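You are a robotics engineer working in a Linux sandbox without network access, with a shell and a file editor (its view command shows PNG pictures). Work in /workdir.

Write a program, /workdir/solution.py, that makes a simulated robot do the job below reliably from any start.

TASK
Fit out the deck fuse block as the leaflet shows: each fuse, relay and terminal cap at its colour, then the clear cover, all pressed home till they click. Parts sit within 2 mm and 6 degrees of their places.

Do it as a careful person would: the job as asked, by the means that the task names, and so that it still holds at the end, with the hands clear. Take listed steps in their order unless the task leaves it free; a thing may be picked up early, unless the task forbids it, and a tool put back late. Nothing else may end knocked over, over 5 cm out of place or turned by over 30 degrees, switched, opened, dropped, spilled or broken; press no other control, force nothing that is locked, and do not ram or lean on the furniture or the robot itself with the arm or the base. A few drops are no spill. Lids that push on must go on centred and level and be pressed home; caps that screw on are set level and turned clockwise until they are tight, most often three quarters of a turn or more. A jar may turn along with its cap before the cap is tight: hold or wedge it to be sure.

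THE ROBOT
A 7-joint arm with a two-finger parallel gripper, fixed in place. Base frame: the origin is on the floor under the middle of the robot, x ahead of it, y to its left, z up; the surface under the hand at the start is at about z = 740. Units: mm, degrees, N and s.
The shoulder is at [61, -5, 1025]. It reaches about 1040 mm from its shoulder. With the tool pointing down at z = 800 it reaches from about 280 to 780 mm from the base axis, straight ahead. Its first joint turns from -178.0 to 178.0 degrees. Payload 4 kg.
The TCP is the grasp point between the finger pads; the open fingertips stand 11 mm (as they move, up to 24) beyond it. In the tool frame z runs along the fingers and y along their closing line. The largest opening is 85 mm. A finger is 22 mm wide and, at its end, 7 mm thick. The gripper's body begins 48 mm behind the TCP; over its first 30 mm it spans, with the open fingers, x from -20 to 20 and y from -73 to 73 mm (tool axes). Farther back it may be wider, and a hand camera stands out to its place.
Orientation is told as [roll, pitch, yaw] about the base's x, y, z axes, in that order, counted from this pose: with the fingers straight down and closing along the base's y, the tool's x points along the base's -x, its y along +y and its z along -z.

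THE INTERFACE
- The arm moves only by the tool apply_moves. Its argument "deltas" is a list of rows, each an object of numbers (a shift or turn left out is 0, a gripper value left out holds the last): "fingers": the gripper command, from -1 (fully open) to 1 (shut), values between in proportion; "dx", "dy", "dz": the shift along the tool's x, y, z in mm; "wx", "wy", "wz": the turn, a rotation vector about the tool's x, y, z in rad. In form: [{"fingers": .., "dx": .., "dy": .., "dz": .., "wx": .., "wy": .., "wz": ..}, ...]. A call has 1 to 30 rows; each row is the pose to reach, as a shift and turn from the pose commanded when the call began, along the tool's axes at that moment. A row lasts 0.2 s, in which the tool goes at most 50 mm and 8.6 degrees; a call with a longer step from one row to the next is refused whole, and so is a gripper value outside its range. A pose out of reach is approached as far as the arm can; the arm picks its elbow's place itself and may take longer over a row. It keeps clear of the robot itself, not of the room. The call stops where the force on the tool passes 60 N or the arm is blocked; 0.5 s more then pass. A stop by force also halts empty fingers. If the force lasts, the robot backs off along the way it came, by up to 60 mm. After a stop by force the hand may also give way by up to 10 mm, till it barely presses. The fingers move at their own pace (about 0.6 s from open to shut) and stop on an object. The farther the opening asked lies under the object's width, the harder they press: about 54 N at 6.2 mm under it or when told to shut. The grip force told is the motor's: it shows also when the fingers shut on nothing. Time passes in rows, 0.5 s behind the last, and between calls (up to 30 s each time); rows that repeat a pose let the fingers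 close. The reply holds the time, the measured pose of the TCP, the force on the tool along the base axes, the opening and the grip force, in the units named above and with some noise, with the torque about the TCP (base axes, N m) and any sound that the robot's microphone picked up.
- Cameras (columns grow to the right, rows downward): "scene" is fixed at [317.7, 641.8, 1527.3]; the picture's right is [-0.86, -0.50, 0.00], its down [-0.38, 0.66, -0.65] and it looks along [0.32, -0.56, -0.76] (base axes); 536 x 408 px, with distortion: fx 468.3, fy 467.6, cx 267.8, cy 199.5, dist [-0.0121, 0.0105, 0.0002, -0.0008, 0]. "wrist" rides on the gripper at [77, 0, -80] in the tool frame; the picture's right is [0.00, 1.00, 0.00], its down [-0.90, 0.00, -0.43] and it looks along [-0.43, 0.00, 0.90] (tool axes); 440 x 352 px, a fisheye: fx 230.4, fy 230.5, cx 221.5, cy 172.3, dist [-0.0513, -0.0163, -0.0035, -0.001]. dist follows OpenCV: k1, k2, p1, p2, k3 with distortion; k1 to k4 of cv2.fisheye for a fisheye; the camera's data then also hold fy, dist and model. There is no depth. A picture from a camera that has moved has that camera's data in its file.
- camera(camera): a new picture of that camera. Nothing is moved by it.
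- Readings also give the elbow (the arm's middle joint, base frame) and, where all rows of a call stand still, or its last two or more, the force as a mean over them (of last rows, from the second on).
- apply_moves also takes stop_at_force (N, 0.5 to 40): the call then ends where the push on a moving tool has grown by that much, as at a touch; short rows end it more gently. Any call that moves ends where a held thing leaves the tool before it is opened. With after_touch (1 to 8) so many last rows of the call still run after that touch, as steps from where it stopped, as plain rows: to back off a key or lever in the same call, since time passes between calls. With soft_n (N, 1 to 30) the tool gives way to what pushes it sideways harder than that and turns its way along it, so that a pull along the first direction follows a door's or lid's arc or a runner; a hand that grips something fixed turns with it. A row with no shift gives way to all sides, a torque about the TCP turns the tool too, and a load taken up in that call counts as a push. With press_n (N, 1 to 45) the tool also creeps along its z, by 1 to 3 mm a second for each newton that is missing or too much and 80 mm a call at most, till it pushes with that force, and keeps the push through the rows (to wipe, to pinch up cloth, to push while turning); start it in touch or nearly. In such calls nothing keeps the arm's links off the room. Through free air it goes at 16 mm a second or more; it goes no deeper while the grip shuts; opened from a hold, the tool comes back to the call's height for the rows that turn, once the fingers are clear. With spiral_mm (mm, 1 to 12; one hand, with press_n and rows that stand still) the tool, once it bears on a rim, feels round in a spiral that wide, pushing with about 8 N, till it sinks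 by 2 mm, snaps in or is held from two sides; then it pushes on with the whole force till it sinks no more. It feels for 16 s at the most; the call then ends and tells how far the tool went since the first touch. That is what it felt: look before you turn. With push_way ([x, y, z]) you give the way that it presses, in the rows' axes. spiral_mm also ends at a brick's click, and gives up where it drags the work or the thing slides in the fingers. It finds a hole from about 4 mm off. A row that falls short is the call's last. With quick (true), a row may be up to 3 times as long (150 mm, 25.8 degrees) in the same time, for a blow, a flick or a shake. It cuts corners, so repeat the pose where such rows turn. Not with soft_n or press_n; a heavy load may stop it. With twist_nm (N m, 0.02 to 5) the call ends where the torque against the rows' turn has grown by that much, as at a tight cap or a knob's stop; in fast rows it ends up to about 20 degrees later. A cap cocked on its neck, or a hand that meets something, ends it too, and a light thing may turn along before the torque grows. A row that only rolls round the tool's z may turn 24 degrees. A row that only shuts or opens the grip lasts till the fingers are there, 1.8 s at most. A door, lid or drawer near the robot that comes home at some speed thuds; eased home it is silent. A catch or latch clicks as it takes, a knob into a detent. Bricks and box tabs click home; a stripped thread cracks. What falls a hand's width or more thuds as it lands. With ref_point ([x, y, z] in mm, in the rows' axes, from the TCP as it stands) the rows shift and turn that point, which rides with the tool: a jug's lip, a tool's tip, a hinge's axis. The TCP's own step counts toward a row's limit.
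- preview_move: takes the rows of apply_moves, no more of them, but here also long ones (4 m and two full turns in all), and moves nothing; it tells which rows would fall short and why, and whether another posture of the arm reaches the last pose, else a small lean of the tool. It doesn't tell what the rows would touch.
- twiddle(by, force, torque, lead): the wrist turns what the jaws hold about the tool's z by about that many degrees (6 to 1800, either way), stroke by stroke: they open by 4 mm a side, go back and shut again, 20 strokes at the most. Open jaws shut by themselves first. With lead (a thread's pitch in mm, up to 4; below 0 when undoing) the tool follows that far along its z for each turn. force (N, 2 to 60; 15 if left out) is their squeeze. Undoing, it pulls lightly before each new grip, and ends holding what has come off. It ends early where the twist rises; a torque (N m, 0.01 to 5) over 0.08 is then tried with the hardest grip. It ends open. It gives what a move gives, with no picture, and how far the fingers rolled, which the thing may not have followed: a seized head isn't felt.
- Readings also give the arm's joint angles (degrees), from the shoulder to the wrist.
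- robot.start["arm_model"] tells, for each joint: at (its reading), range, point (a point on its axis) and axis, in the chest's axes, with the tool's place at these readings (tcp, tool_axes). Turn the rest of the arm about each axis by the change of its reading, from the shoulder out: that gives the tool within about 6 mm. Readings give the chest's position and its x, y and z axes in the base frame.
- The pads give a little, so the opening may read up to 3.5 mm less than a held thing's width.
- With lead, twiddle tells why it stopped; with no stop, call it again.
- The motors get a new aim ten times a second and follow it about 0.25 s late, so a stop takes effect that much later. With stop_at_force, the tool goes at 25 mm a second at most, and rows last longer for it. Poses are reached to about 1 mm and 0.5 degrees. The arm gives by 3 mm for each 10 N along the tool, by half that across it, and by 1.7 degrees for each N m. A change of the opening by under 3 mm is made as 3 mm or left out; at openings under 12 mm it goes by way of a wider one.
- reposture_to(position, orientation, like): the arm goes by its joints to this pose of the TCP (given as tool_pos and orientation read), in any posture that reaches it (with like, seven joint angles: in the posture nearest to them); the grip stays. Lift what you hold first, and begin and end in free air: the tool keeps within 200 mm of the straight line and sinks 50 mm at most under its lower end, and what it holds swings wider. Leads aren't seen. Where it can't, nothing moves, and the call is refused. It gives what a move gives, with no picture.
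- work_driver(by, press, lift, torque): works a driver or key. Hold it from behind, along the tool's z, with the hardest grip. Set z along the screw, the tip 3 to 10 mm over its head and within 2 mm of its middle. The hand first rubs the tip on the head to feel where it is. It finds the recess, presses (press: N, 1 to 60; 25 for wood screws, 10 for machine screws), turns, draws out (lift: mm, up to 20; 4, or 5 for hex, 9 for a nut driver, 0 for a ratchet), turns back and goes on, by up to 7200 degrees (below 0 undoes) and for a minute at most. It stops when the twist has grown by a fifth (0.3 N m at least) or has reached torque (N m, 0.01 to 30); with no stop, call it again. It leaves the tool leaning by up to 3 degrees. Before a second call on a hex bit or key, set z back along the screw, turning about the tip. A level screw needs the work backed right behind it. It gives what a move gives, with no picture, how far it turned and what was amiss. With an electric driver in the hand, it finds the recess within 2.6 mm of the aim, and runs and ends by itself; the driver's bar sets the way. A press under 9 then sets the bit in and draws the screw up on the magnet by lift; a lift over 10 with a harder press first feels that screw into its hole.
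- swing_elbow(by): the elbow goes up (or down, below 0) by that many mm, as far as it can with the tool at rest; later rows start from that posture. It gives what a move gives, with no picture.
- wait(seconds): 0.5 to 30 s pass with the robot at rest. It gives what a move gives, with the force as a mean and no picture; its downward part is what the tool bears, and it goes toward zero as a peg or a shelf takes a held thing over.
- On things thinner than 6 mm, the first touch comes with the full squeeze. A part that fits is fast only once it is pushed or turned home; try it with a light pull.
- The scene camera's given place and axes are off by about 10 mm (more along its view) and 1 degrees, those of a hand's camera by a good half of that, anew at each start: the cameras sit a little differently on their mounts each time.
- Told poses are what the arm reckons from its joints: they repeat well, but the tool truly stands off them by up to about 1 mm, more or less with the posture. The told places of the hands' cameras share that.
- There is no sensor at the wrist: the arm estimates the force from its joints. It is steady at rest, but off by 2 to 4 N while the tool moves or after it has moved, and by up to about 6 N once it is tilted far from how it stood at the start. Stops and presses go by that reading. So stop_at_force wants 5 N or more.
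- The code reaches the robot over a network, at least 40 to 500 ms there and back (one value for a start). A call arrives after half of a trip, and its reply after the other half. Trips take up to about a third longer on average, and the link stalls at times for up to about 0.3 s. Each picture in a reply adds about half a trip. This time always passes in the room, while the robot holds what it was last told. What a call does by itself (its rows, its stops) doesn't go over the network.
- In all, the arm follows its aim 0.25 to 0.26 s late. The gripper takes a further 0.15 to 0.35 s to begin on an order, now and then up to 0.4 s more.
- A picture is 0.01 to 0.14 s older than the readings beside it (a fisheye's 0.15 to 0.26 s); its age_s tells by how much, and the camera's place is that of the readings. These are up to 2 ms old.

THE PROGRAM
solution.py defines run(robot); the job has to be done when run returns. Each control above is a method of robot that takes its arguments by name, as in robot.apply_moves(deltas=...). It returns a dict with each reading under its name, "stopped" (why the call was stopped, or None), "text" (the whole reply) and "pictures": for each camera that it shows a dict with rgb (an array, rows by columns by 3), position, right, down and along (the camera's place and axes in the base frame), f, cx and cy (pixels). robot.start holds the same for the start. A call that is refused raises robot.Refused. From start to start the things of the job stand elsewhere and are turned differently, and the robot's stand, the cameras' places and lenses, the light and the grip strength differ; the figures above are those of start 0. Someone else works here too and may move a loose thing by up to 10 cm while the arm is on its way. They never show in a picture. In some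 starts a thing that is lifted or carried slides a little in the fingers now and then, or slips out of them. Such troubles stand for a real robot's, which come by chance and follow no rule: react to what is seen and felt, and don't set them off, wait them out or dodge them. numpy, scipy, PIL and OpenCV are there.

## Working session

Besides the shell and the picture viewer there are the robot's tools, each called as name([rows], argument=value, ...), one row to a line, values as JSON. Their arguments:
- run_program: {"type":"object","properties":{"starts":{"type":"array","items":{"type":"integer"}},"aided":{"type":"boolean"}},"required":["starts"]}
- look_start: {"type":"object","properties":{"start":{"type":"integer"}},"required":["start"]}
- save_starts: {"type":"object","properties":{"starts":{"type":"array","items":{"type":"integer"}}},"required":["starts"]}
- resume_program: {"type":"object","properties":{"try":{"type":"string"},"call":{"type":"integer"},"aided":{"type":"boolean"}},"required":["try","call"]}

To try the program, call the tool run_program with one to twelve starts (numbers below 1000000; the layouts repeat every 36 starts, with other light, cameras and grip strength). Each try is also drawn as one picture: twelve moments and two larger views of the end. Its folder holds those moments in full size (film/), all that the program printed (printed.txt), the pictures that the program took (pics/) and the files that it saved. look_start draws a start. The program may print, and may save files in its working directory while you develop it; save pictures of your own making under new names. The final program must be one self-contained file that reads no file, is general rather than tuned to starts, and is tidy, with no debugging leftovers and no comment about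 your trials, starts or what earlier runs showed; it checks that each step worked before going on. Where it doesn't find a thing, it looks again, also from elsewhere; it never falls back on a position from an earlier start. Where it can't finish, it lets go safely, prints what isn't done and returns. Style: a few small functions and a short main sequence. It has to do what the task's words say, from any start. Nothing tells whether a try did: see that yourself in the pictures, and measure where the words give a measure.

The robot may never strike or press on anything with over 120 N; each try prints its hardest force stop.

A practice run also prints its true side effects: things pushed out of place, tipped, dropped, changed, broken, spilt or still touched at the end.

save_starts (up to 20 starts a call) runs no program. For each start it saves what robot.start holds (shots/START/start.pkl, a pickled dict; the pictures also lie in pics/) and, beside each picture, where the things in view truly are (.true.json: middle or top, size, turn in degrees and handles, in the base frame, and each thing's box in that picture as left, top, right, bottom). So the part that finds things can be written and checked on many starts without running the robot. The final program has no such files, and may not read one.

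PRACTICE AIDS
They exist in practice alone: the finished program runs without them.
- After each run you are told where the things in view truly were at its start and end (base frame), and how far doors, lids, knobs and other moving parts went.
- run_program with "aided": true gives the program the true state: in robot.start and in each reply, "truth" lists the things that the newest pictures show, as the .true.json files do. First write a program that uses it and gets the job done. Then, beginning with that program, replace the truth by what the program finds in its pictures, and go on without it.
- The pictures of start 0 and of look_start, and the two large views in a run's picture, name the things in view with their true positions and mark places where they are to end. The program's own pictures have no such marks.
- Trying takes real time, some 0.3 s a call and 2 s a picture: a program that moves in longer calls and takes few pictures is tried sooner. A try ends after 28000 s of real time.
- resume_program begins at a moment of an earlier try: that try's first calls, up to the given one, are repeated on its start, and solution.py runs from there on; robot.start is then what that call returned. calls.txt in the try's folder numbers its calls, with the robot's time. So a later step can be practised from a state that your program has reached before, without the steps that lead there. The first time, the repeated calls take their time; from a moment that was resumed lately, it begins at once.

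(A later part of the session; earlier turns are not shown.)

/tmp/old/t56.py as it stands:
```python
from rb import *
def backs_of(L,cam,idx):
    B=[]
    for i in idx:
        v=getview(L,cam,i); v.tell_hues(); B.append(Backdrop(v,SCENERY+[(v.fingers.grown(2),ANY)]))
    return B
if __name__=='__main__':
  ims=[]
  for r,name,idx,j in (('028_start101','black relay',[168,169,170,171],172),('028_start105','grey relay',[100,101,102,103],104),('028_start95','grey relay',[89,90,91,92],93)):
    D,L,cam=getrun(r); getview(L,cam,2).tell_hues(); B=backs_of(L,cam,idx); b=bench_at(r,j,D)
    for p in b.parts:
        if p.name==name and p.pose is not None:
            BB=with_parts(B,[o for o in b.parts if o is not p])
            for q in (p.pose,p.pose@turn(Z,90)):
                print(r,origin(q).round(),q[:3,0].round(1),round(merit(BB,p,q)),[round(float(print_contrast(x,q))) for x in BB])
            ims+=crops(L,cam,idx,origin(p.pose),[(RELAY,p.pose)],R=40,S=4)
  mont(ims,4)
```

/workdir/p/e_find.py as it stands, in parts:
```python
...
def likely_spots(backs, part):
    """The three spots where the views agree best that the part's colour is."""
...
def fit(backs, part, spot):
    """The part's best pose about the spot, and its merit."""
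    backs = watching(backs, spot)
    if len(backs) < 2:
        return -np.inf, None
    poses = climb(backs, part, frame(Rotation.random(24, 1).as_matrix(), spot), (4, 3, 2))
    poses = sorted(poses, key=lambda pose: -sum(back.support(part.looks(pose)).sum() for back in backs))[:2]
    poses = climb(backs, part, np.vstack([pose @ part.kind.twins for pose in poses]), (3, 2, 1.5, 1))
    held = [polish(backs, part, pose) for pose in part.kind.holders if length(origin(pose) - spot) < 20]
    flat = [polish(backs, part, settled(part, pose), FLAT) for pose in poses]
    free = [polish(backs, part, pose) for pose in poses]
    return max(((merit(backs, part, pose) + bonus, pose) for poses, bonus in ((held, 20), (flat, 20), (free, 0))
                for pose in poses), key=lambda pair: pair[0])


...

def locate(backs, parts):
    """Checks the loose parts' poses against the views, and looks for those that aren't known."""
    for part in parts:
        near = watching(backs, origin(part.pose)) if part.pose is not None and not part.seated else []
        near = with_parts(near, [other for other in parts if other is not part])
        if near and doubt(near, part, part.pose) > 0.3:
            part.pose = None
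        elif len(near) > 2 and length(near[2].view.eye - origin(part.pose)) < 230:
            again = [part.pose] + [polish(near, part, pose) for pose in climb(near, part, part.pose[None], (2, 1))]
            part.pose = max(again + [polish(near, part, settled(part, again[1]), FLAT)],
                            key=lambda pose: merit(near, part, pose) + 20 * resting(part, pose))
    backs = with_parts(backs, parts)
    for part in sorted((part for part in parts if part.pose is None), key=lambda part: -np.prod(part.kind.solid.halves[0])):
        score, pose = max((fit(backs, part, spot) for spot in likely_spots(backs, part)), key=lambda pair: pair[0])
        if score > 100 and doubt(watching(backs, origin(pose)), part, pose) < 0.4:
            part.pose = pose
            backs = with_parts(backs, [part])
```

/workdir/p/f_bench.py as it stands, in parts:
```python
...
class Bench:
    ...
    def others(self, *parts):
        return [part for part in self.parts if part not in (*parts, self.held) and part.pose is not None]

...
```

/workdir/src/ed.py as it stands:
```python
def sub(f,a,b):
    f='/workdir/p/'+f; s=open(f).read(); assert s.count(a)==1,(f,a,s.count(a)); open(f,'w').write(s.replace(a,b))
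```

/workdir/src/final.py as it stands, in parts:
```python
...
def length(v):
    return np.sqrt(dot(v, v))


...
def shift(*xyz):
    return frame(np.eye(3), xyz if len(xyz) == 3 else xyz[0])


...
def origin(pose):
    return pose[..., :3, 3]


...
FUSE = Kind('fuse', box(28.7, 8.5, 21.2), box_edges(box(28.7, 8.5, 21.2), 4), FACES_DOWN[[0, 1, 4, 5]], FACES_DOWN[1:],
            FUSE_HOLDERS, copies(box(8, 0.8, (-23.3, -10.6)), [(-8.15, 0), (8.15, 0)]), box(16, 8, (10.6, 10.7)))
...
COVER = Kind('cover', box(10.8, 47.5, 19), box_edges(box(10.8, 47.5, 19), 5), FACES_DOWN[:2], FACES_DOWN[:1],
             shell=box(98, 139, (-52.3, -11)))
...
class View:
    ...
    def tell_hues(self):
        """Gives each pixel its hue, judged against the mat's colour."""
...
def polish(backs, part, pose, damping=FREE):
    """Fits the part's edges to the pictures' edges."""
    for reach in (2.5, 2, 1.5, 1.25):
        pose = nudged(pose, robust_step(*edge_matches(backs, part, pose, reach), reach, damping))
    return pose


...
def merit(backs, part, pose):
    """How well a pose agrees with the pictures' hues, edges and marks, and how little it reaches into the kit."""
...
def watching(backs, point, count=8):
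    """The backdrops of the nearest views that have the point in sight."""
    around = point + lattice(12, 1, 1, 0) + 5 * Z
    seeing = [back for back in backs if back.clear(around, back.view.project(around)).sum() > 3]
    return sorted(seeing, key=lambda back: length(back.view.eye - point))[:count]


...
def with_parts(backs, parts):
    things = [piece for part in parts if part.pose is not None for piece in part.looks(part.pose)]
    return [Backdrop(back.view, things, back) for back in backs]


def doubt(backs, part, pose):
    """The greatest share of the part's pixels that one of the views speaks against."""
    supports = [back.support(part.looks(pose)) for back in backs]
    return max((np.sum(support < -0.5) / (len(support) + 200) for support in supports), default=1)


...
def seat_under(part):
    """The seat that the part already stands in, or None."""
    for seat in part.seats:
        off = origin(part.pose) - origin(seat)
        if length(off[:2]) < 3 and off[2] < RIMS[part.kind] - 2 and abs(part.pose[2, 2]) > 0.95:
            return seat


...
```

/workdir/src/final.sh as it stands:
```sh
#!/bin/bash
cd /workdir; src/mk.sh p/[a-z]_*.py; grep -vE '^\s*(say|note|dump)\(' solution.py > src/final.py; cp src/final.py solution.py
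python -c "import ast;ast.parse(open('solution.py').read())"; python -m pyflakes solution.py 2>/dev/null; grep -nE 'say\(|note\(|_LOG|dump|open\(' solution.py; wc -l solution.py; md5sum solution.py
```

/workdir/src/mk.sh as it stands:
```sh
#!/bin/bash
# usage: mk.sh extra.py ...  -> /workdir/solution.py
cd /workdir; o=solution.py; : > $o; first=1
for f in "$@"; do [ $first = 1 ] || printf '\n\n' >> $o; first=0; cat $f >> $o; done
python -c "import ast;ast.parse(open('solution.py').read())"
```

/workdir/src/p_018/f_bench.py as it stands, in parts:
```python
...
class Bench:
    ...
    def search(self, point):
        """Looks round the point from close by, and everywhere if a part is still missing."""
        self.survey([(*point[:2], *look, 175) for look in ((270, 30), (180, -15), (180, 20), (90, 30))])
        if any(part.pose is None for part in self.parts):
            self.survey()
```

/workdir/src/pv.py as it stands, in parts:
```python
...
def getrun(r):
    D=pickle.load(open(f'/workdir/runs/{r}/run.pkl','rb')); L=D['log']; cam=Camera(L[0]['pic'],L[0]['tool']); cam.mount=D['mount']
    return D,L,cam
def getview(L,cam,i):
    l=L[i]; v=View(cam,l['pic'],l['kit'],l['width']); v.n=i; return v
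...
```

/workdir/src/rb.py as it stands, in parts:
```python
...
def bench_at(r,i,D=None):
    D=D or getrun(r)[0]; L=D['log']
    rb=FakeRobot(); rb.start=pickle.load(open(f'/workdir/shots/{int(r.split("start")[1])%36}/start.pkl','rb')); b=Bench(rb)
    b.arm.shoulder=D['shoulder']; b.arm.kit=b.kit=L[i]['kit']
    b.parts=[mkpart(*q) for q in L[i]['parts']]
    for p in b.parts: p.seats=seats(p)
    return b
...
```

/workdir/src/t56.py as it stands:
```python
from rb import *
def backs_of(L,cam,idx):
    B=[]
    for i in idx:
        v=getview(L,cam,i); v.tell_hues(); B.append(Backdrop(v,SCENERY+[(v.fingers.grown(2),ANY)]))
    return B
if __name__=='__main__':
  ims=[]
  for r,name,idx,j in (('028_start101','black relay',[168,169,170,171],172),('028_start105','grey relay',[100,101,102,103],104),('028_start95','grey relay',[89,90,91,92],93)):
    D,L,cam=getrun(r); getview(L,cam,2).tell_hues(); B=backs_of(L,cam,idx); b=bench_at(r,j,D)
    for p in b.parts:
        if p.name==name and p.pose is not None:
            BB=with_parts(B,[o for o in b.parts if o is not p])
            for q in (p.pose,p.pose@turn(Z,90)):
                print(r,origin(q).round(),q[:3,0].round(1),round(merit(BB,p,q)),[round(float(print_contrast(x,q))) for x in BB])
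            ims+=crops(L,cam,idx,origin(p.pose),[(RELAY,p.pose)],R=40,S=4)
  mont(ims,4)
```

```bash
cd /workdir; sed -n 1,200p p/b_model.py; sed -n 128,175p p/g_plan.py
```

```text
# ---------------------------------------------------------------- the hand and the kit

DOWN = turn(Y, 180)
OPEN = 85.0


def tip(opening):
    """How far the fingertips stand beyond the TCP."""
    return np.sqrt(57.5 ** 2 - (opening / 2 - 5.7) ** 2) - 33


def fingers(opening):
    """The pads, their backings, the links that carry them and the palm."""
    half, end = opening / 2, tip(opening)
    return union(box(wide, (side * half, side * (half + thick)), (end - top, end - bottom))
                 for wide, thick, top, bottom in ((22, 7.5, 37.5, 0), (16, 13.5, 40, 6), (28, 27, 58, 36))
                 for side in (-1, 1)) + box(40, 150, (-90, end - 58))


def pad_edges(opening):
    """The lines on the two pads that the hand's camera sees best."""
    half, end, rows = opening / 2, tip(opening), []
    for y in (-Y, Y):
        for first, last in (((11, 1.55, -35), (11, 1.55, -8)), ((11, 6.8, -35), (11, 6.8, -18)),
                            ((-11, 0.15, -35), (-11, 0.15, -8)), ((-6, 0.7, 0.9), (6, 0.7, 0.9)),
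                            ((11, 3, -37.8), (11, 6, -37.8))):
            points = (np.linspace(first, last, 6) + (0, half, end)) * (X + y + Z)
            rows += [[point, unit(points[-1] - points[0]), X, unit(X - y - Z)] for point in points]
    return np.array(rows)


def hand(opening):
    camera = box(28, 44, 28).at(shift(84, 0, -106) @ turn(Y, -25)) + box((0, 84), 92, (-178, -141))
    return (fingers(opening) + camera + box(78, 88, (-150, -75)) + box((-58, 75), 36, (-125, -86))
            + box(96, 96, (-360, -150)))


# The kit's frame lies in the middle of the block's white face, with y from the studs to the fuses.
BLOCK_HEIGHT, MAT = 773.0, -24.0
FUSE_SOCKETS = [(x, y) for x in (26, -26) for y in (100, 75, 50, 25, 0)]
RELAY_SOCKETS = [(46, -55), (0, -55), (-46, -55)]
STUDS = [(32, -106), (-32, -106)]
FUSE_HOLDERS = [(x, 191 + 36 * i) for x in (-115, -45) for i in range(5)]
RELAY_HOLDERS = [(45, 196 + 62 * i) for i in range(3)]
PLATE = box(149.2, 259.5, (-18, 0))
SOCKETS = copies(box(33.8, 11.1, (0, 13.5)), FUSE_SOCKETS) + copies(box(33.9, 29.4, (0, 13.3)), RELAY_SOCKETS)
HOLDERS = (copies(box(37.6, 15.1, (MAT, -10.3)), FUSE_HOLDERS) + copies(box(34.3, 30, (MAT, -10.3)), RELAY_HOLDERS))
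KIT = (box((-195, 135), 840, (MAT - 9, MAT)) + box(168, 280, (MAT, -18)) + PLATE + SOCKETS + HOLDERS
       + copies(box(6, 6, (0, 24)), STUDS) + copies(box(9.5, 5.7, (0, 6)), itertools.product((-40.5, 40.5), (-13, 113))))
TABLE = box(1400, 2000, (MAT - 60, MAT - 9))
LEAFLET = box((0, 200), 660, (0, 300)).at(shift(158, 0, MAT - 9) @ turn(Y, 15))
BASKET = box((-192, 102), (444, 680), (MAT - 9, MAT + 52))
LABELS = box_edges(copies(box(14, 21.8, (-0.01, 0)), [(x / 26 * 58, y) for x, y in FUSE_SOCKETS]), 3)
RIM = box_edges(KIT[0].grown(-0.4), 40)
KIT_EDGES = np.vstack([box_edges(PLATE, 24), box_edges(SOCKETS + HOLDERS, 4), LABELS[LABELS[:, 2:, 2].sum(1) > 0.5],
                       RIM[RIM[:, 2:, 2].sum(1) > 0.5] + [0.4 * Z, 0 * Z, 0 * Z, 0 * Z]]
                      + [ring_edges(x, y, 0, 17, 1) for x, y in STUDS])


MAT_BLUE, DARK, LIGHT, WOOD, BLUE, GREEN, YELLOW, ORANGE, RED = 2 ** np.arange(9)
METAL, ANY = DARK | LIGHT, 511
COLOURS = {BLUE: 'blue', YELLOW: 'yellow', ORANGE: 'orange', GREEN: 'green', RED: 'red', LIGHT: 'grey', DARK: 'black'}
SHADOWS = copies(box(36, (-8, 110), 0.1), [(-26, 0), (26, 0)]) + box(128, (-71, -34), 0.1)
# The hues that each piece of the scene may show.
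SCENERY = ([(box((-260, 160), 900, (MAT - 10, MAT - 9)), WOOD), (box((160, 500), 900, (MAT - 10, MAT - 9)), WOOD | LIGHT),
            (KIT[0], MAT_BLUE), (copies(box(44, (180, 346), (MAT, MAT + 0.1)), [(-115, 0), (-45, 0)]), MAT_BLUE | DARK),
            (KIT[1], METAL | MAT_BLUE), (PLATE, METAL), (box(146, 256, 0.05), LIGHT), (SHADOWS + KIT[-4:], METAL),
            (copies(box(16, (-12, 112), 0.1), [(-58, 0), (58, 0)]), ANY), (BASKET, ANY),
            (box((-175, 90), (443, 444), (MAT, MAT + 50)), LIGHT)]
           + [(solid.at(shift(x, y, 0)), hues) for x, y in STUDS for solid, hues in
              ((cylinder(17.5, 0, 0.1), DARK | RED), (cylinder(12, 0, 4.5), DARK), (box(5, 5, (0, 24)), WOOD | YELLOW))]
           + [(SOCKETS[i], METAL if i == 11 else DARK) for i in range(13)] + [(HOLDERS[i], WOOD) for i in range(13)])


class Kind:
    """A sort of part. Its frame lies in the middle of the body, with z up when it is seated.

    Twins are turns that leave its outline much the same. Marks tell them apart: points in a relay's two lines of
    print or in a cap's bore, and as many points on the plain face beside those."""

    def __init__(self, name, body, edges, twins, rests, holders=(), pins=Solid(), lettering=Solid(), shell=Solid(),
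                 marks=None):
        self.name, self.body, self.edges, self.twins, self.marks = name, body, edges, twins, marks
        self.pins, self.lettering, self.solid = pins, lettering, body.grown(0.3) + pins + shell
        self.pin_edges = box_edges(pins, 3).reshape(-1, 3, 12, 4, 3)[:, 2].reshape(-1, 4, 3)
        self.rests = np.array([shift(0, 0, MAT - self.solid.at(rest).corners()[:, 2].min()) @ rest for rest in rests])
        self.holders = shift(np.reshape([(x, y, body.halves[0, 2] - 10.3) for x, y in holders], (-1, 3)))


FACES_DOWN = np.vstack([turn(X, [0, 180, 90, -90]), turn(Y, [90, -90])])
FUSE = Kind('fuse', box(28.7, 8.5, 21.2), box_edges(box(28.7, 8.5, 21.2), 4), FACES_DOWN[[0, 1, 4, 5]], FACES_DOWN[1:],
            FUSE_HOLDERS, copies(box(8, 0.8, (-23.3, -10.6)), [(-8.15, 0), (8.15, 0)]), box(16, 8, (10.6, 10.7)))
RELAY = Kind('relay', box(27.3, 27.3, 24.3), box_edges(box(27.3, 27.3, 24.3), 4),
             np.vstack([FACES_DOWN, FACES_DOWN @ turn(Z, 90)]), FACES_DOWN[1:], RELAY_HOLDERS,
             copies(box(6.3, 0.8, (-23.9, -12.2)), 7.4 * SIGNS[:4, 1:]), box(21, 21, (12.2, 12.3)),
             marks=np.array([[(side * x, y, 12.3) for side in (-1, 1) for y in range(-8, 9)] for x in (5, 0)]))
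CAP = Kind('cap', cylinder(10.7, -12.2, 9.3) + cylinder(8.7, 9.3, 11.7), prism_edges(10.8, -12.3, 10), FACES_DOWN,
           FACES_DOWN, marks=np.array([ring_edges(0, 0, -12.3, radius, -1)[:, 0] for radius in (2, 8)]))
COVER = Kind('cover', box(10.8, 47.5, 19), box_edges(box(10.8, 47.5, 19), 5), FACES_DOWN[:2], FACES_DOWN[:1],
             shell=box(98, 139, (-52.3, -11)))

# For each kind, in the leaflet's order: its colours, its seats, and the spots where the block shows their colours.
STEPS = [(FUSE, np.repeat([BLUE, YELLOW, ORANGE, GREEN, RED], 2), [(x, y, 24.1) for x, y in FUSE_SOCKETS],
          [(x / 26 * 58, y, 0.5) for x, y in FUSE_SOCKETS]),
         (RELAY, [LIGHT, DARK, DARK], [(x, y, 25.8) for x, y in RELAY_SOCKETS], [(x, y, 14) for x, y in RELAY_SOCKETS]),
         (CAP, [DARK, RED], [(x, y, 18.5) for x, y in STUDS], [(x * 1.45, y, 0.5) for x, y in STUDS]),
         (COVER, [DARK], [(0, 50, 52.3)], [(0, 50, 0.5)])]
    askew = 0.5 * (np.abs(pose[..., 0, 0]) < 0.94) + 0.5 * (np.abs(pose[..., 0, 2]) > 0.34)
    return askew + 1.5 * (np.abs(pose[..., 2, 0]) > 0.7) - np.round(pose[..., 2, 2])


def places(bench, part, pose, stage, things):
    """Targets and their onward costs: the part's seats at stage 0, holders at stage 1, then spots on the mat."""
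    if stage == 0:
        taken = [origin(other.pose) for other in bench.parts if other.seated]
        targets = [seat for seat in part.seats if all(length(origin(seat) - spot) > 15 for spot in taken)]
        onward = np.zeros(len(targets))
    elif stage == 1:
        targets = [holder for holder in part.kind.holders if part.kind.solid.gaps(holder, things).min() > 3]
        onward = [REGRIP_COST + route(bench, part, holder, [0], things).cost for holder in targets]
    else:
        targets = on_mat(part, part.kind.rests if stage == 2 else pose[None], things)
        if part is not bench.held and length(LAY_DOWN - origin(pose)[:2]).min() < 10:
            targets = targets[awkwardness(targets) < awkwardness(pose)]
        onward = 20 + 8 * awkwardness(targets)
    yaws = np.arange(0, 360, 360 if stage > 1 else 30 if part.kind is CAP else 180)
    targets = (np.reshape(targets, (-1, 1, 4, 4)) @ turn(Z, yaws)).reshape(-1, 4, 4)
    return targets, np.repeat(onward, len(yaws))


def route(bench, part, pose, stages, things, keep_free=Solid(), given=None):
    """The first move of the cheapest way to a seat, by way of holders and the mat where the grip must change."""
    best = Move(WORST + 8 * max(awkwardness(pose), 0))
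    for stage in stages:
        if best.cost > (0, 7, 24, 27)[stage]:
            choices = given or (grips(skew_grips(part, pose), GRIPS[part.kind]) if stage == 3 else GRIPS[part.kind])
            move = best_move(bench, part, pose, choices, *places(bench, part, pose, stage, things + keep_free),
                             FIXTURES + things, 58 if stage else 36, best.cost)
            if move.hold is not None:
                best, move.stage = move, stage
    return best


def reroute(bench, hold, width, stage):
    """A move for the held part with the grip that it has."""
    given = hold[None], np.array([width]), np.zeros(1)
    return route(bench, bench.held, bench.arm.aim @ inv(hold), [stage], bench.things(), given=given)


def first_move(bench, part, things):
    """A part that has fallen on the block goes to the mat first, where its blades can be seen."""
    fallen = part.kind in (FUSE, RELAY) and PLATE.distances(origin(part.pose)[None] * (1, 1, 0)).min() < 5
    return route(bench, part, part.pose, range(2 * fallen, 4), things)
```

```bash
cd /workdir/src; cat t63.py; cat t62.py; cat ed.py; ls ../runs | tr '\n' ' '
```

```text
from t56 import *
for r in sys.argv[1:]:
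    D,L,cam=getrun(r); getview(L,cam,2).tell_hues()
    j=next(i for i,l in enumerate(L) if any(q[1] is not None for q in l['parts']))
    B=backs_of(L,cam,range(7,j)); b=bench_at(r,j,D); old=[(p.name,p.pose) for p in b.parts]
    for p in b.parts: p.pose=None
    t=time.time(); locate(B,b.parts); o=[]
    for p in b.parts:
        Q=[q for n,q in old if n==p.name and q is not None]
        if p.pose is None: o.append(f'{p.name}:None(old {len(Q)})'); continue
        if not Q: o.append(f'{p.name}:new'); continue
        q=min(Q,key=lambda q:length(origin(q)-origin(p.pose))); d=length(origin(q)-origin(p.pose))
        a=np.degrees(np.arccos(min(1,q[:3,2]@p.pose[:3,2]))); ax=0 if p.kind is CAP else np.degrees(np.arccos(min(1,abs(q[:3,0]@p.pose[:3,0]))))
        if d>0.8 or max(a,ax)>3:
            T=sum((truth_of(L,i,p.name) for i in range(j-8,j)),[]); c=lambda q:apply(q,mid(p.kind)[None])[0]
            o.append(f'{p.name}@{origin(p.pose).round()} d{d:.1f} a{a:.0f} x{ax:.0f}'+(f' err new {min(length(c(p.pose)-t[0]) for t in T):.1f} old {min(length(c(q)-t[0]) for t in T):.1f}' if T else ''))
    print(r,round(time.time()-t),'; '.join(o),flush=True)
from t56 import *
# re-locate at every survey after a drop; compare with the truth
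def tr(L,idx,name):
    for i in idx[::-1]:
        t=truth_of(L,i,name)
        if t: return t
    return []
for r in sys.argv[1:]:
    D,L,cam=getrun(r); getview(L,cam,2).tell_hues(); seen=set()
    i=30
    while i<len(L)-4:
        miss=[k for k,q in enumerate(L[i]['parts']) if q[1] is None]
        if not miss: i+=1; continue
        idx=[]
        while i<len(L) and all(L[i]['parts'][k][1] is None for k in miss): idx.append(i); i+=1
        for k in miss:
            name=L[idx[0]]['parts'][k][0]; T=tr(L,idx[:4],name); key=(name,str([((t[0]/4).round()) for t in T]))
            if key in seen or sum(s[0]==name for s in seen)>4 or 'cover' in name: continue
            seen.add(key); b=bench_at(r,idx[0],D); p=b.parts[k]
            for use in (idx[:4],idx[4:24]):
                if p.pose is None and use: B=backs_of(L,cam,use); locate(B,b.parts)
            if p.pose is None: print(r[-3:],idx[0],len(idx),name,'NOT FOUND',T); continue
            c=apply(p.pose,mid(p.kind)[None])[0]; T=tr(L,idx,name) if not T else T
            t=min(T,key=lambda t:length(t[0]-c)) if T else (c*0,0,0)
            BB=with_parts(watching(B,origin(p.pose)),b.others(p))
            print(r[-3:],idx[0],len(idx),name,c.round(),'err',(c-t[0]).round(1),'tilt',round(lean(p.pose[:3,2])),t[1],'x',p.pose[:3,0].round(1),'merit',round(merit(BB,p,p.pose)),'mark',p.kind.marks is not None and round(marking(BB,p,p.pose),2),flush=True)
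def sub(f,a,b):
    f='/workdir/p/'+f; s=open(f).read(); assert s.count(a)==1,(f,a,s.count(a)); open(f,'w').write(s.replace(a,b))
002_start1 004_start0 005_start0 006_start0 006_start3 007_start2 008_start0 009_start1 009_start10 009_start2 009_start9 010_start0 010_start1 011_start14 011_start6 012_start0 012_start11 012_start12 012_start16 012_start20 012_start23 012_start29 012_start31 012_start33 012_start34 012_start35 012_start9 013_start0 015_start1 015_start10 015_start13 015_start15 015_start17 015_start18 015_start2 015_start3 015_start4 015_start5 015_start7 015_start8 016_start1 016_start3 016_start5 016_start9 017_start1 018_start1 018_start12 018_start3 018_start31 018_start5 018_start9 019_start9 020_start9 021_start9 022_start9 023_start41 023_start45 023_start50 023_start55 023_start57 023_start71 024_start45 024_start50 025_start58 025_start60 025_start61 025_start62 025_start63 025_start64 025_start66 025_start68 026_start72 026_start74 026_start76 026_start78 026_start79 026_start80 026_start82 026_start83 026_start85 026_start87 026_start88 026_start89 027_start108 027_start110 027_start114 027_start116 027_start118 027_start119 027_start126 027_start128 028_start101 028_start105 028_start106 028_start144 028_start164 028_start95 029_start101 029_start105 029_start106 029_start144 029_start39 029_start95 030_start95 031_start149 031_start153 031_start158 031_start167 031_start173 031_start177 031_start178 031_start179 lag9 
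```

```bash
cd /workdir/src; cp -r ../p p_031; cat > t76.py <<'E'
from t56 import *
for r in sys.argv[1:]:
    D,L,cam=getrun(r); getview(L,cam,2).tell_hues()
    j=next(i for i,l in enumerate(L) if any(q[1] is not None for q in l['parts']))
    B=backs_of(L,cam,range(7,j)); b=bench_at(r,j,D); o={}
    for p in b.parts:
        BB=with_parts(B,b.others(p))
        for seat in p.seats:
            W=watching(BB,origin(seat))
            for h in (2,8):
                q=polish(W,p,shift(0,0,h)@seat); m=merit(W,p,q); k=p.name if p.kind is not FUSE else 'fuse'
                if m>o.get(k,(-1e9,))[0]: o[k]=(round(m),round(float(doubt(W,p,q)),2))
    tw=[]
    for p in b.parts:
        if p.pose is not None and p.kind is not COVER:
            BB=with_parts(B,b.parts); W=watching(BB,origin(p.pose)); tw.append(round(merit(W,p,p.pose)))
    print(r,o,'twin',tw,flush=True)
E
OMP_NUM_THREADS=1 python t76.py 031_start149 031_start153 031_start158 031_start167 031_start173 031_start177 > /tmp/a.txt & OMP_NUM_THREADS=1 python t76.py 031_start178 031_start179 027_start108 027_start110 027_start114 027_start116; wait; cat /tmp/a.txt
```

```text
Traceback (most recent call last):
  File "/workdir/src/t76.py", line 16, in <module>
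    BB=with_parts(B,b.parts); W=watching(BB,origin(p.pose)); tw.append(round(merit(W,p,p.pose)))
                                                                             ~~~~~^^^^^^^^^^^^
  File "/workdir/p/e_find.py", line 139, in merit
    return score / len(backs) + 100 * marked + 30 * (part.kind in (CAP, COVER)) * pose[2, 2] - 15 * max(sunk - 1.5, 0)
           ~~~~~~^~~~~~~~~~~~
ZeroDivisionError: division by zero
Traceback (most recent call last):
  File "/workdir/src/t76.py", line 16, in <module>
    BB=with_parts(B,b.parts); W=watching(BB,origin(p.pose)); tw.append(round(merit(W,p,p.pose)))
                                                                             ~~~~~^^^^^^^^^^^^
  File "/workdir/p/e_find.py", line 139, in merit
    return score / len(backs) + 100 * marked + 30 * (part.kind in (CAP, COVER)) * pose[2, 2] - 15 * max(sunk - 1.5, 0)
           ~~~~~~^~~~~~~~~~~~
ZeroDivisionError: division by zero
```

```bash
cd /workdir/src; sed -i 's/W=watching(BB,origin(p.pose)); tw/W=with_parts(watching(B,origin(p.pose)),b.parts); tw/' t76.py
OMP_NUM_THREADS=1 python t76.py 031_start149 031_start153 031_start158 031_start167 031_start173 031_start177 > /tmp/a.txt & OMP_NUM_THREADS=1 python t76.py 031_start178 031_start179 027_start108 027_start110 027_start114 027_start116; wait; cat /tmp/a.txt
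```

```text
031_start178 {'fuse': (-230, 0.6), 'grey relay': (12, 0.03), 'black relay': (-153, 0.18), 'black cap': (-211, 0.4), 'red cap': (-320, 0.63), 'clear cover': (-356, 0.63)} twin [11, 24, 70, 58, 94, 10, 116, 79, 52, 86, 47, 184, 191, 15, 29]
031_start179 {'fuse': (-255, 0.6), 'grey relay': (-35, 0.28), 'black relay': (-171, 0.38), 'black cap': (-249, 0.41), 'red cap': (-381, 0.63), 'clear cover': (-370, 0.59)} twin [86, 44, 39, 54, 93, 50, 112, 54, 46, 45, 71, 302, 211, 21, 17]
027_start108 {'fuse': (-267, 0.62), 'grey relay': (-2, 0.05), 'black relay': (-166, 0.17), 'black cap': (-223, 0.39), 'red cap': (-311, 0.6), 'clear cover': (-467, 0.55)} twin [18, 35, 33, 72, 128, 28, 34, 134, 34, 31, 54, 187, 179, 12, 33]
027_start110 {'fuse': (-311, 0.59), 'grey relay': (-53, 0.35), 'black relay': (-205, 0.4), 'black cap': (-277, 0.44), 'red cap': (-313, 0.65), 'clear cover': (-332, 0.62)} twin [55, 22, 14, 40, 19, 27, 26, 18, 21, 36, 50, 100, 123, 14, 25]
027_start114 {'fuse': (-230, 0.58), 'grey relay': (-5, 0.05), 'black relay': (-144, 0.17), 'black cap': (-219, 0.4), 'red cap': (-316, 0.63), 'clear cover': (-431, 0.59)} twin [103, 42, 122, 144, 82, 48, 118, 102, 34, 92, 75, 146, 108, 20, 34]
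027_start116 {'fuse': (-301, 0.62), 'grey relay': (7, 0.04), 'black relay': (-172, 0.17), 'black cap': (-265, 0.41), 'red cap': (-350, 0.65), 'clear cover': (-296, 0.67)} twin [79, 48, 113, 144, 48, 47, 71, 101, 43, 43, 77, 117, 207, 15, 27]
031_start149 {'fuse': (-234, 0.63), 'grey relay': (1, 0.05), 'black relay': (-147, 0.17), 'black cap': (-266, 0.42), 'red cap': (-332, 0.64), 'clear cover': (-286, 0.62)} twin [103, 51, 31, 43, 33, 33, 28, 31, 46, 136, 140, 99, 88, 20, 33]
031_start153 {'fuse': (-262, 0.61), 'grey relay': (-20, 0.05), 'black relay': (-162, 0.14), 'black cap': (-264, 0.38), 'red cap': (-332, 0.6), 'clear cover': (-517, 0.54)} twin [71, 38, 115, 33, 32, 32, 114, 78, 38, 29, 58, 103, 85, 15, 23]
031_start158 {'fuse': (-237, 0.62), 'grey relay': (-3, 0.05), 'black relay': (-163, 0.17), 'black cap': (-248, 0.41), 'red cap': (-366, 0.61), 'clear cover': (-480, 0.66)} twin [78, 35, 119, 138, 114, 15, 120, 17, 40, 32, 55, 136, 191, 14, 14]
031_start167 {'fuse': (-281, 0.64), 'grey relay': (-43, 0.27), 'black relay': (-189, 0.35), 'black cap': (-278, 0.47), 'red cap': (-349, 0.63), 'clear cover': (-405, 0.64)} twin [72, 50, 134, 79, 28, 23, 96, 66, 25, 20, 126, 66, 220, 13, 25]
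031_start173 {'fuse': (-244, 0.62), 'grey relay': (-69, 0.4), 'black relay': (-200, 0.52), 'black cap': (-269, 0.46), 'red cap': (-312, 0.6), 'clear cover': (-371, 0.56)} twin [52, 13, 80, 61, 16, 12, 83, 94, 14, 19, 97, 144, 99, 11, 12]
031_start177 {'fuse': (-216, 0.62), 'grey relay': (8, 0.06), 'black relay': (-111, 0.16), 'black cap': (-212, 0.36), 'red cap': (-377, 0.62), 'clear cover': (-360, 0.6)} twin [125, 58, 145, 187, 87, 49, 174, 105, 69, 48, 193, 221, 109, 34, 37]
```

```bash
cd /workdir/src; cat > /tmp/e.py <<'E'
from ed import sub
sub('e_find.py','''    """The part's best pose about the spot, and its merit."""
    backs = watching(backs, spot)
    if len(backs) < 2:
        return -np.inf, None
''','''    """Merits and poses for the part about the spot."""
    backs = watching(backs, spot)
    if len(backs) < 2:
        return []
''')
sub('e_find.py','''    return max(((merit(backs, part, pose) + bonus, pose) for poses, bonus in ((held, 20), (flat, 20), (free, 0))
                for pose in poses), key=lambda pair: pair[0])
''','''    return [(merit(backs, part, pose) + bonus, pose) for poses, bonus in ((held, 20), (flat, 20), (free, 0))
            for pose in poses]


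def fit_seat(backs, part, seat):
    """Merits and poses for the part standing in the seat, where it may look like a piece of its socket."""
    backs = watching(backs, origin(seat))
    poses = [polish(backs, part, shift(0, 0, height) @ seat) for height in (2, 8) if len(backs) > 1]
    return [(merit(backs, part, pose), pose) for pose in poses]
''')
sub('e_find.py','''def locate(backs, parts):
''','''def search(backs, part, taken):
    """The part's best pose away from the spots that other parts have taken, or None."""
    found = [pair for spot in likely_spots(backs, part) for pair in fit(backs, part, spot)]
    found += [pair for seat in part.seats for pair in fit_seat(backs, part, seat)]
    found = [(score, pose) for score, pose in found if all(length(origin(pose) - spot) > 6 for spot in taken)]
    score, pose = max(found, key=lambda pair: pair[0], default=(0, None))
    return pose if score > 100 and doubt(watching(backs, origin(pose)), part, pose) < 0.4 else None


def locate(backs, parts):
''')
sub('e_find.py','''        score, pose = max((fit(backs, part, spot) for spot in likely_spots(backs, part)), key=lambda pair: pair[0])
        if score > 100 and doubt(watching(backs, origin(pose)), part, pose) < 0.4:
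            part.pose = pose
            backs = with_parts(backs, [part])
''','''        part.pose = search(backs, part, [origin(other.pose) for other in parts if other.pose is not None])
        backs = with_parts(backs, [part])
''')
E
PYTHONPATH=. python /tmp/e.py
cat > t75.py <<'E'
from t56 import *
r='031_start158'
D,L,cam=getrun(r)
getview(L,cam,2).tell_hues()
for idx in (range(99,103),range(103,123),range(123,127),range(127,147),range(147,151),range(151,171)):
    b=bench_at(r,99,D)
    p=[p for p in b.parts if p.pose is None][0]
    locate(backs_of(L,cam,idx),b.parts); print(idx,p.pose is not None and origin(p.pose).round(1), p.pose is not None and seat_under(p) is not None)
E
export OMP_NUM_THREADS=1; (python t75.py; python t63.py 031_start149 031_start153 031_start158 031_start167) > /tmp/a.txt 2>&1 & python t63.py 031_start173 031_start177 031_start178 031_start179 027_start108 027_start110; wait; cat /tmp/a.txt
```

```text
031_start173 57 blue fuse@[-84. 189. -13.] d1.0 a1 x1; yellow fuse@[-51. 398. -19.] d0.9 a1 x1; yellow fuse@[-93. 385. -20.] d1.1 a2 x1; orange fuse@[-115.  263.   -0.] d0.8 a1 x1; green fuse@[-144.  397.  -21.] d1.1 a1 x1; black relay@[ 79. 365. -11.] d1.1 a1 x1; black cap@[-144. -270.  -12.] d1.0 a0 x0; red cap@[-121. -168.  -12.] d1.0 a0 x0
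031_start177 55 
031_start178 51 yellow fuse@[-143.  354.  -19.] d0.8 a1 x1; orange fuse@[-45. 265.   1.] d0.9 a0 x0; black relay@[ 47. 367. -11.] d0.8 a4 x1
031_start179 52 yellow fuse@[-45. 337.   1.] d0.9 a6 x1
027_start108 43 
027_start110 45 blue fuse@[-116.  112.  -19.] d0.8 a2 x1; yellow fuse@[-121.  359.  -18.] d1.6 a0 x2; black relay@[129. 163.  -9.] d1.3 a1 x1
range(99, 103) [-46.8 -55.5  27.6] True
range(103, 123) [-46.2 -55.2  27.8] True
range(123, 127) False False
range(127, 147) [-46.5 -55.4  27.5] True
range(147, 151) False False
range(151, 171) [-46.4 -55.3  27.3] True
031_start149 58 
031_start153 54 
031_start158 53 red fuse@[-40. 250.  -7.] d0.9 a1 x1; clear cover@[  65. -235.   28.] d1.0 a2 x3
031_start167 49 yellow fuse@[-109.  359.  -19.] d0.9 a2 x2
```

```bash
cd /workdir; cat p/c_arm.py; head -30 p/a_geo.py
```

```text
# ---------------------------------------------------------------- the arm

UPPER_ARM, FOREARM, WRIST = 420.8, 314.4, 309.5
# The arm gives by at least so many mm for each newton of an upward load, and by this share of that toward its base.
GIVE, SPREAD = 0.6, 0.33


class Trouble(Exception):
    """A step didn't work."""


def check(stop):
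    if stop:
        raise Trouble(stop)


class Arm:
    """Moves the tool to poses in the kit's frame and keeps the newest readings."""

    def __init__(self, robot):
        self.robot, self.opening, self.kit, self.clicks = robot, OPEN, np.eye(4), 0
        self.read(robot.start)
        self.command = self.reading
        points = np.array(robot.start['arm_model']['point'])
        self.shoulder = np.r_[points[0, :2], points[1, 2]] + robot.start['chest position']

    def read(self, reply):
        axes = Rotation.from_euler('xyz', reply['orientation'], degrees=True).as_matrix()
        self.reading = frame(axes, reply['tool_pos']) @ DOWN
        self.force, self.width = reply['ft_force'] @ self.kit[:3, :3], reply['grip_width']
        self.reply = reply
        self.clicks += 'snap' in str(reply.get('heard'))

    @property
    def pose(self):
        return inv(self.kit) @ self.reading

    @property
    def aim(self):
        return inv(self.kit) @ self.command

    def above(self, pose):
        return self.pose[2, 3] - pose[2, 3]

    def outward(self, point):
        return unit((point - apply(inv(self.kit), self.shoulder[None])[0]) * (1, 1, 0))

    def joints(self, poses):
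        """Joint angles (degrees; without the third, which stays 0) with the elbow up."""
        poses = self.kit @ poses
        wrist = origin(poses) - WRIST * poses[..., :3, 2] - self.shoulder
        far = length(wrist)
        swing = np.arctan2(wrist[..., 1], wrist[..., 0])
        elbow = np.arccos(np.clip((far ** 2 - UPPER_ARM ** 2 - FOREARM ** 2) / (2 * UPPER_ARM * FOREARM), -1, 1))
        lift = np.arccos(wrist[..., 2] / far) - np.arctan2(FOREARM * np.sin(elbow), UPPER_ARM + FOREARM * np.cos(elbow))
        rest = turn(Y, -np.degrees(lift + elbow)) @ turn(Z, -np.degrees(swing)) @ poses
        return np.degrees(np.stack([swing, lift, elbow, np.arctan2(rest[..., 1, 2], rest[..., 0, 2]),
                                    np.arccos(rest[..., 2, 2]), np.arctan2(-rest[..., 2, 1], rest[..., 2, 0])], -1))

    def poses(self, joints):
        swing, lift, elbow, roll, bend, spin = joints.T
        upper = inv(self.kit) @ shift(self.shoulder) @ turn(Z, swing) @ turn(Y, lift) @ shift(0, 0, UPPER_ARM)
        return (upper @ turn(Y, elbow) @ shift(0, 0, FOREARM) @ turn(Z, roll) @ turn(Y, bend) @ turn(Z, spin + 180)
                @ shift(0, 0, WRIST))

    def strain(self, poses):
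        """0 for an easy posture, growing toward the joints' limits, endless beyond them."""
        _, _, elbow, roll, bend, spin = np.moveaxis(self.joints(poses), -1, 0)
        shares = np.stack([(45 - elbow) / 30, (elbow - 120) / 20, (35 - bend) / 22, (bend - 97) / 15,
                           (np.abs(spin) - 125) / 38, (np.abs(roll) - 90) / 40])
        return np.where(shares.max(0) > 1, np.inf, (np.maximum(shares, 0) ** 2).sum(0))

    def call(self, control, goal, **arguments):
        """Returns why the call was refused or cut short, or None."""
        try:
            self.read(control(**arguments))
        except self.robot.Refused as refusal:
            return str(refusal)
        stop = self.reply['stopped'] or ('out of reach' if 'out of reach' in self.reply['text'] else None)
        self.command = self.reading if stop else goal
        return stop

    def send(self, poses, **options):
        """One row for each pose."""
        for first in range(0, len(poses), 30):
            chunk = self.kit @ np.array(poses[first:first + 30])
            rows = [dict(zip(('dx', 'dy', 'dz', 'wx', 'wy', 'wz'), step.tolist()), fingers=1 - 2 * self.opening / OPEN)
                    for step in step_between(np.eye(4), inv(self.command) @ chunk)]
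            stop = self.call(self.robot.apply_moves, chunk[-1], deltas=rows, **options)
            if stop:
                return stop

    def follow(self, path, pace=45.0, **options):
        """Along a dense path from the present aim, by at most pace mm a row, ending at rest."""
        path = np.concatenate([self.aim[None], path])
        distances, angles = apart(path[:-1], path[1:])
        rows = np.r_[0, np.cumsum(np.maximum(distances / pace, angles / 8) + 1e-9)]
        marks = np.interp(np.linspace(0, rows[-1], int(rows[-1]) + 2)[1:-1], rows, np.arange(len(path)))
        between = [nudged(path[int(m)], m % 1 * step_between(path[int(m)], path[int(m) + 1])) for m in marks]
        return self.send(between + [path[-1]] * 3, **options)

    def line(self, goal, pace=45.0, **options):
        return self.follow(goal[None], pace, **options)

    def reach(self, goal, pace=45.0, **options):
        """Moves by as much as the measured pose is off the goal."""
        return self.line(nudged(self.aim, step_between(self.pose, goal)), pace, **options)

    def feel(self, goal, pace, force):
        """Moves toward the goal till something resists with that force. Returns whether it did."""
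        stop = self.reach(goal, pace, stop_at_force=force)
        check(stop if 'as was asked' not in str(stop) else None)
        return bool(stop)

    def settle(self, goal):
        for _ in range(2):
            distance, angle = apart(self.pose, goal)
            if distance > 0.6 or angle > 0.6:
                check(self.reach(goal))

    def grip(self, opening):
        self.opening = float(opening)
        return self.send([self.aim] * 2)

    def swing(self, start, goal, bow, straight):
        """A dense path on which the joints turn evenly, drawn by a share toward a line, and bowed upward.

        On that line the tool does most of its turning and rising before it moves off."""
        share = np.linspace(0, 1, 25)[:, None]
        path = self.poses(self.joints(start) * (1 - share) + self.joints(goal) * share)
        line = origin(start) + (origin(goal) - origin(start)) * share ** np.array([2, 2, 1])
        path[:, 2, 3] = np.maximum(path[:, 2, 3], line[:, 2])
        path[:, :3, 3] += straight * (line - origin(path))
        path[:, :3, 3] += bow * np.sin(np.pi * share) * (Z - 0.4 * (1 - straight) * self.outward(origin(goal)))
        path[0], path[-1] = start, goal
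        return path

    def reposture(self, goal):
        swing, lift, elbow, roll, bend, spin = self.joints(goal).tolist()
        goal = self.kit @ goal
        angles = Rotation.from_matrix((goal @ DOWN)[:3, :3]).as_euler('xyz', degrees=True)
        return self.call(self.robot.reposture_to, goal, position=origin(goal).tolist(), orientation=angles.tolist(),
                         like=[swing, lift, 0, elbow, -roll, bend, -spin])
"""Fits out the deck fuse block: the fuses, the relays, the terminal caps and last the clear cover.

The hand's camera finds the block, reads the colours of its seats and finds the pose of each loose part. A part
that can't be taken in a grip that suits its seat gets there by way of a holder or the mat. Each opening is felt
for, and a part counts as seated only once it has clicked. Lengths are in mm, forces in N; poses are 4 x 4 matrices.
"""
import contextlib
import itertools
from dataclasses import dataclass

import cv2
import numpy as np
from scipy import ndimage
from scipy.optimize import linear_sum_assignment
from scipy.spatial.distance import cdist
from scipy.spatial.transform import Rotation

# ---------------------------------------------------------------- poses and boxes

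X, Y, Z = np.eye(3)
SIGNS = np.array(list(itertools.product((-1, 1), repeat=3)), float)
inv = np.linalg.inv


def length(v):
    return np.sqrt(dot(v, v))


def unit(v):
    return v / (length(v)[..., None] + 1e-12)
```

```bash
cd /workdir; bash src/final.sh; awk 'length>125' solution.py | wc -l; awk '{print length}' solution.py | sort -n | tail -3; grep -nE "print\(" solution.py
```

```text
1479 solution.py
d3f87d070b913fe5547b5260fefd12de  solution.py
0
123
124
125
1476:        print('All parts have clicked home.')
1478:        print(f'Stopped: {trouble}. Not seated:', ', '.join(part.name for part in bench.parts if not part.seated) or 'all')
```

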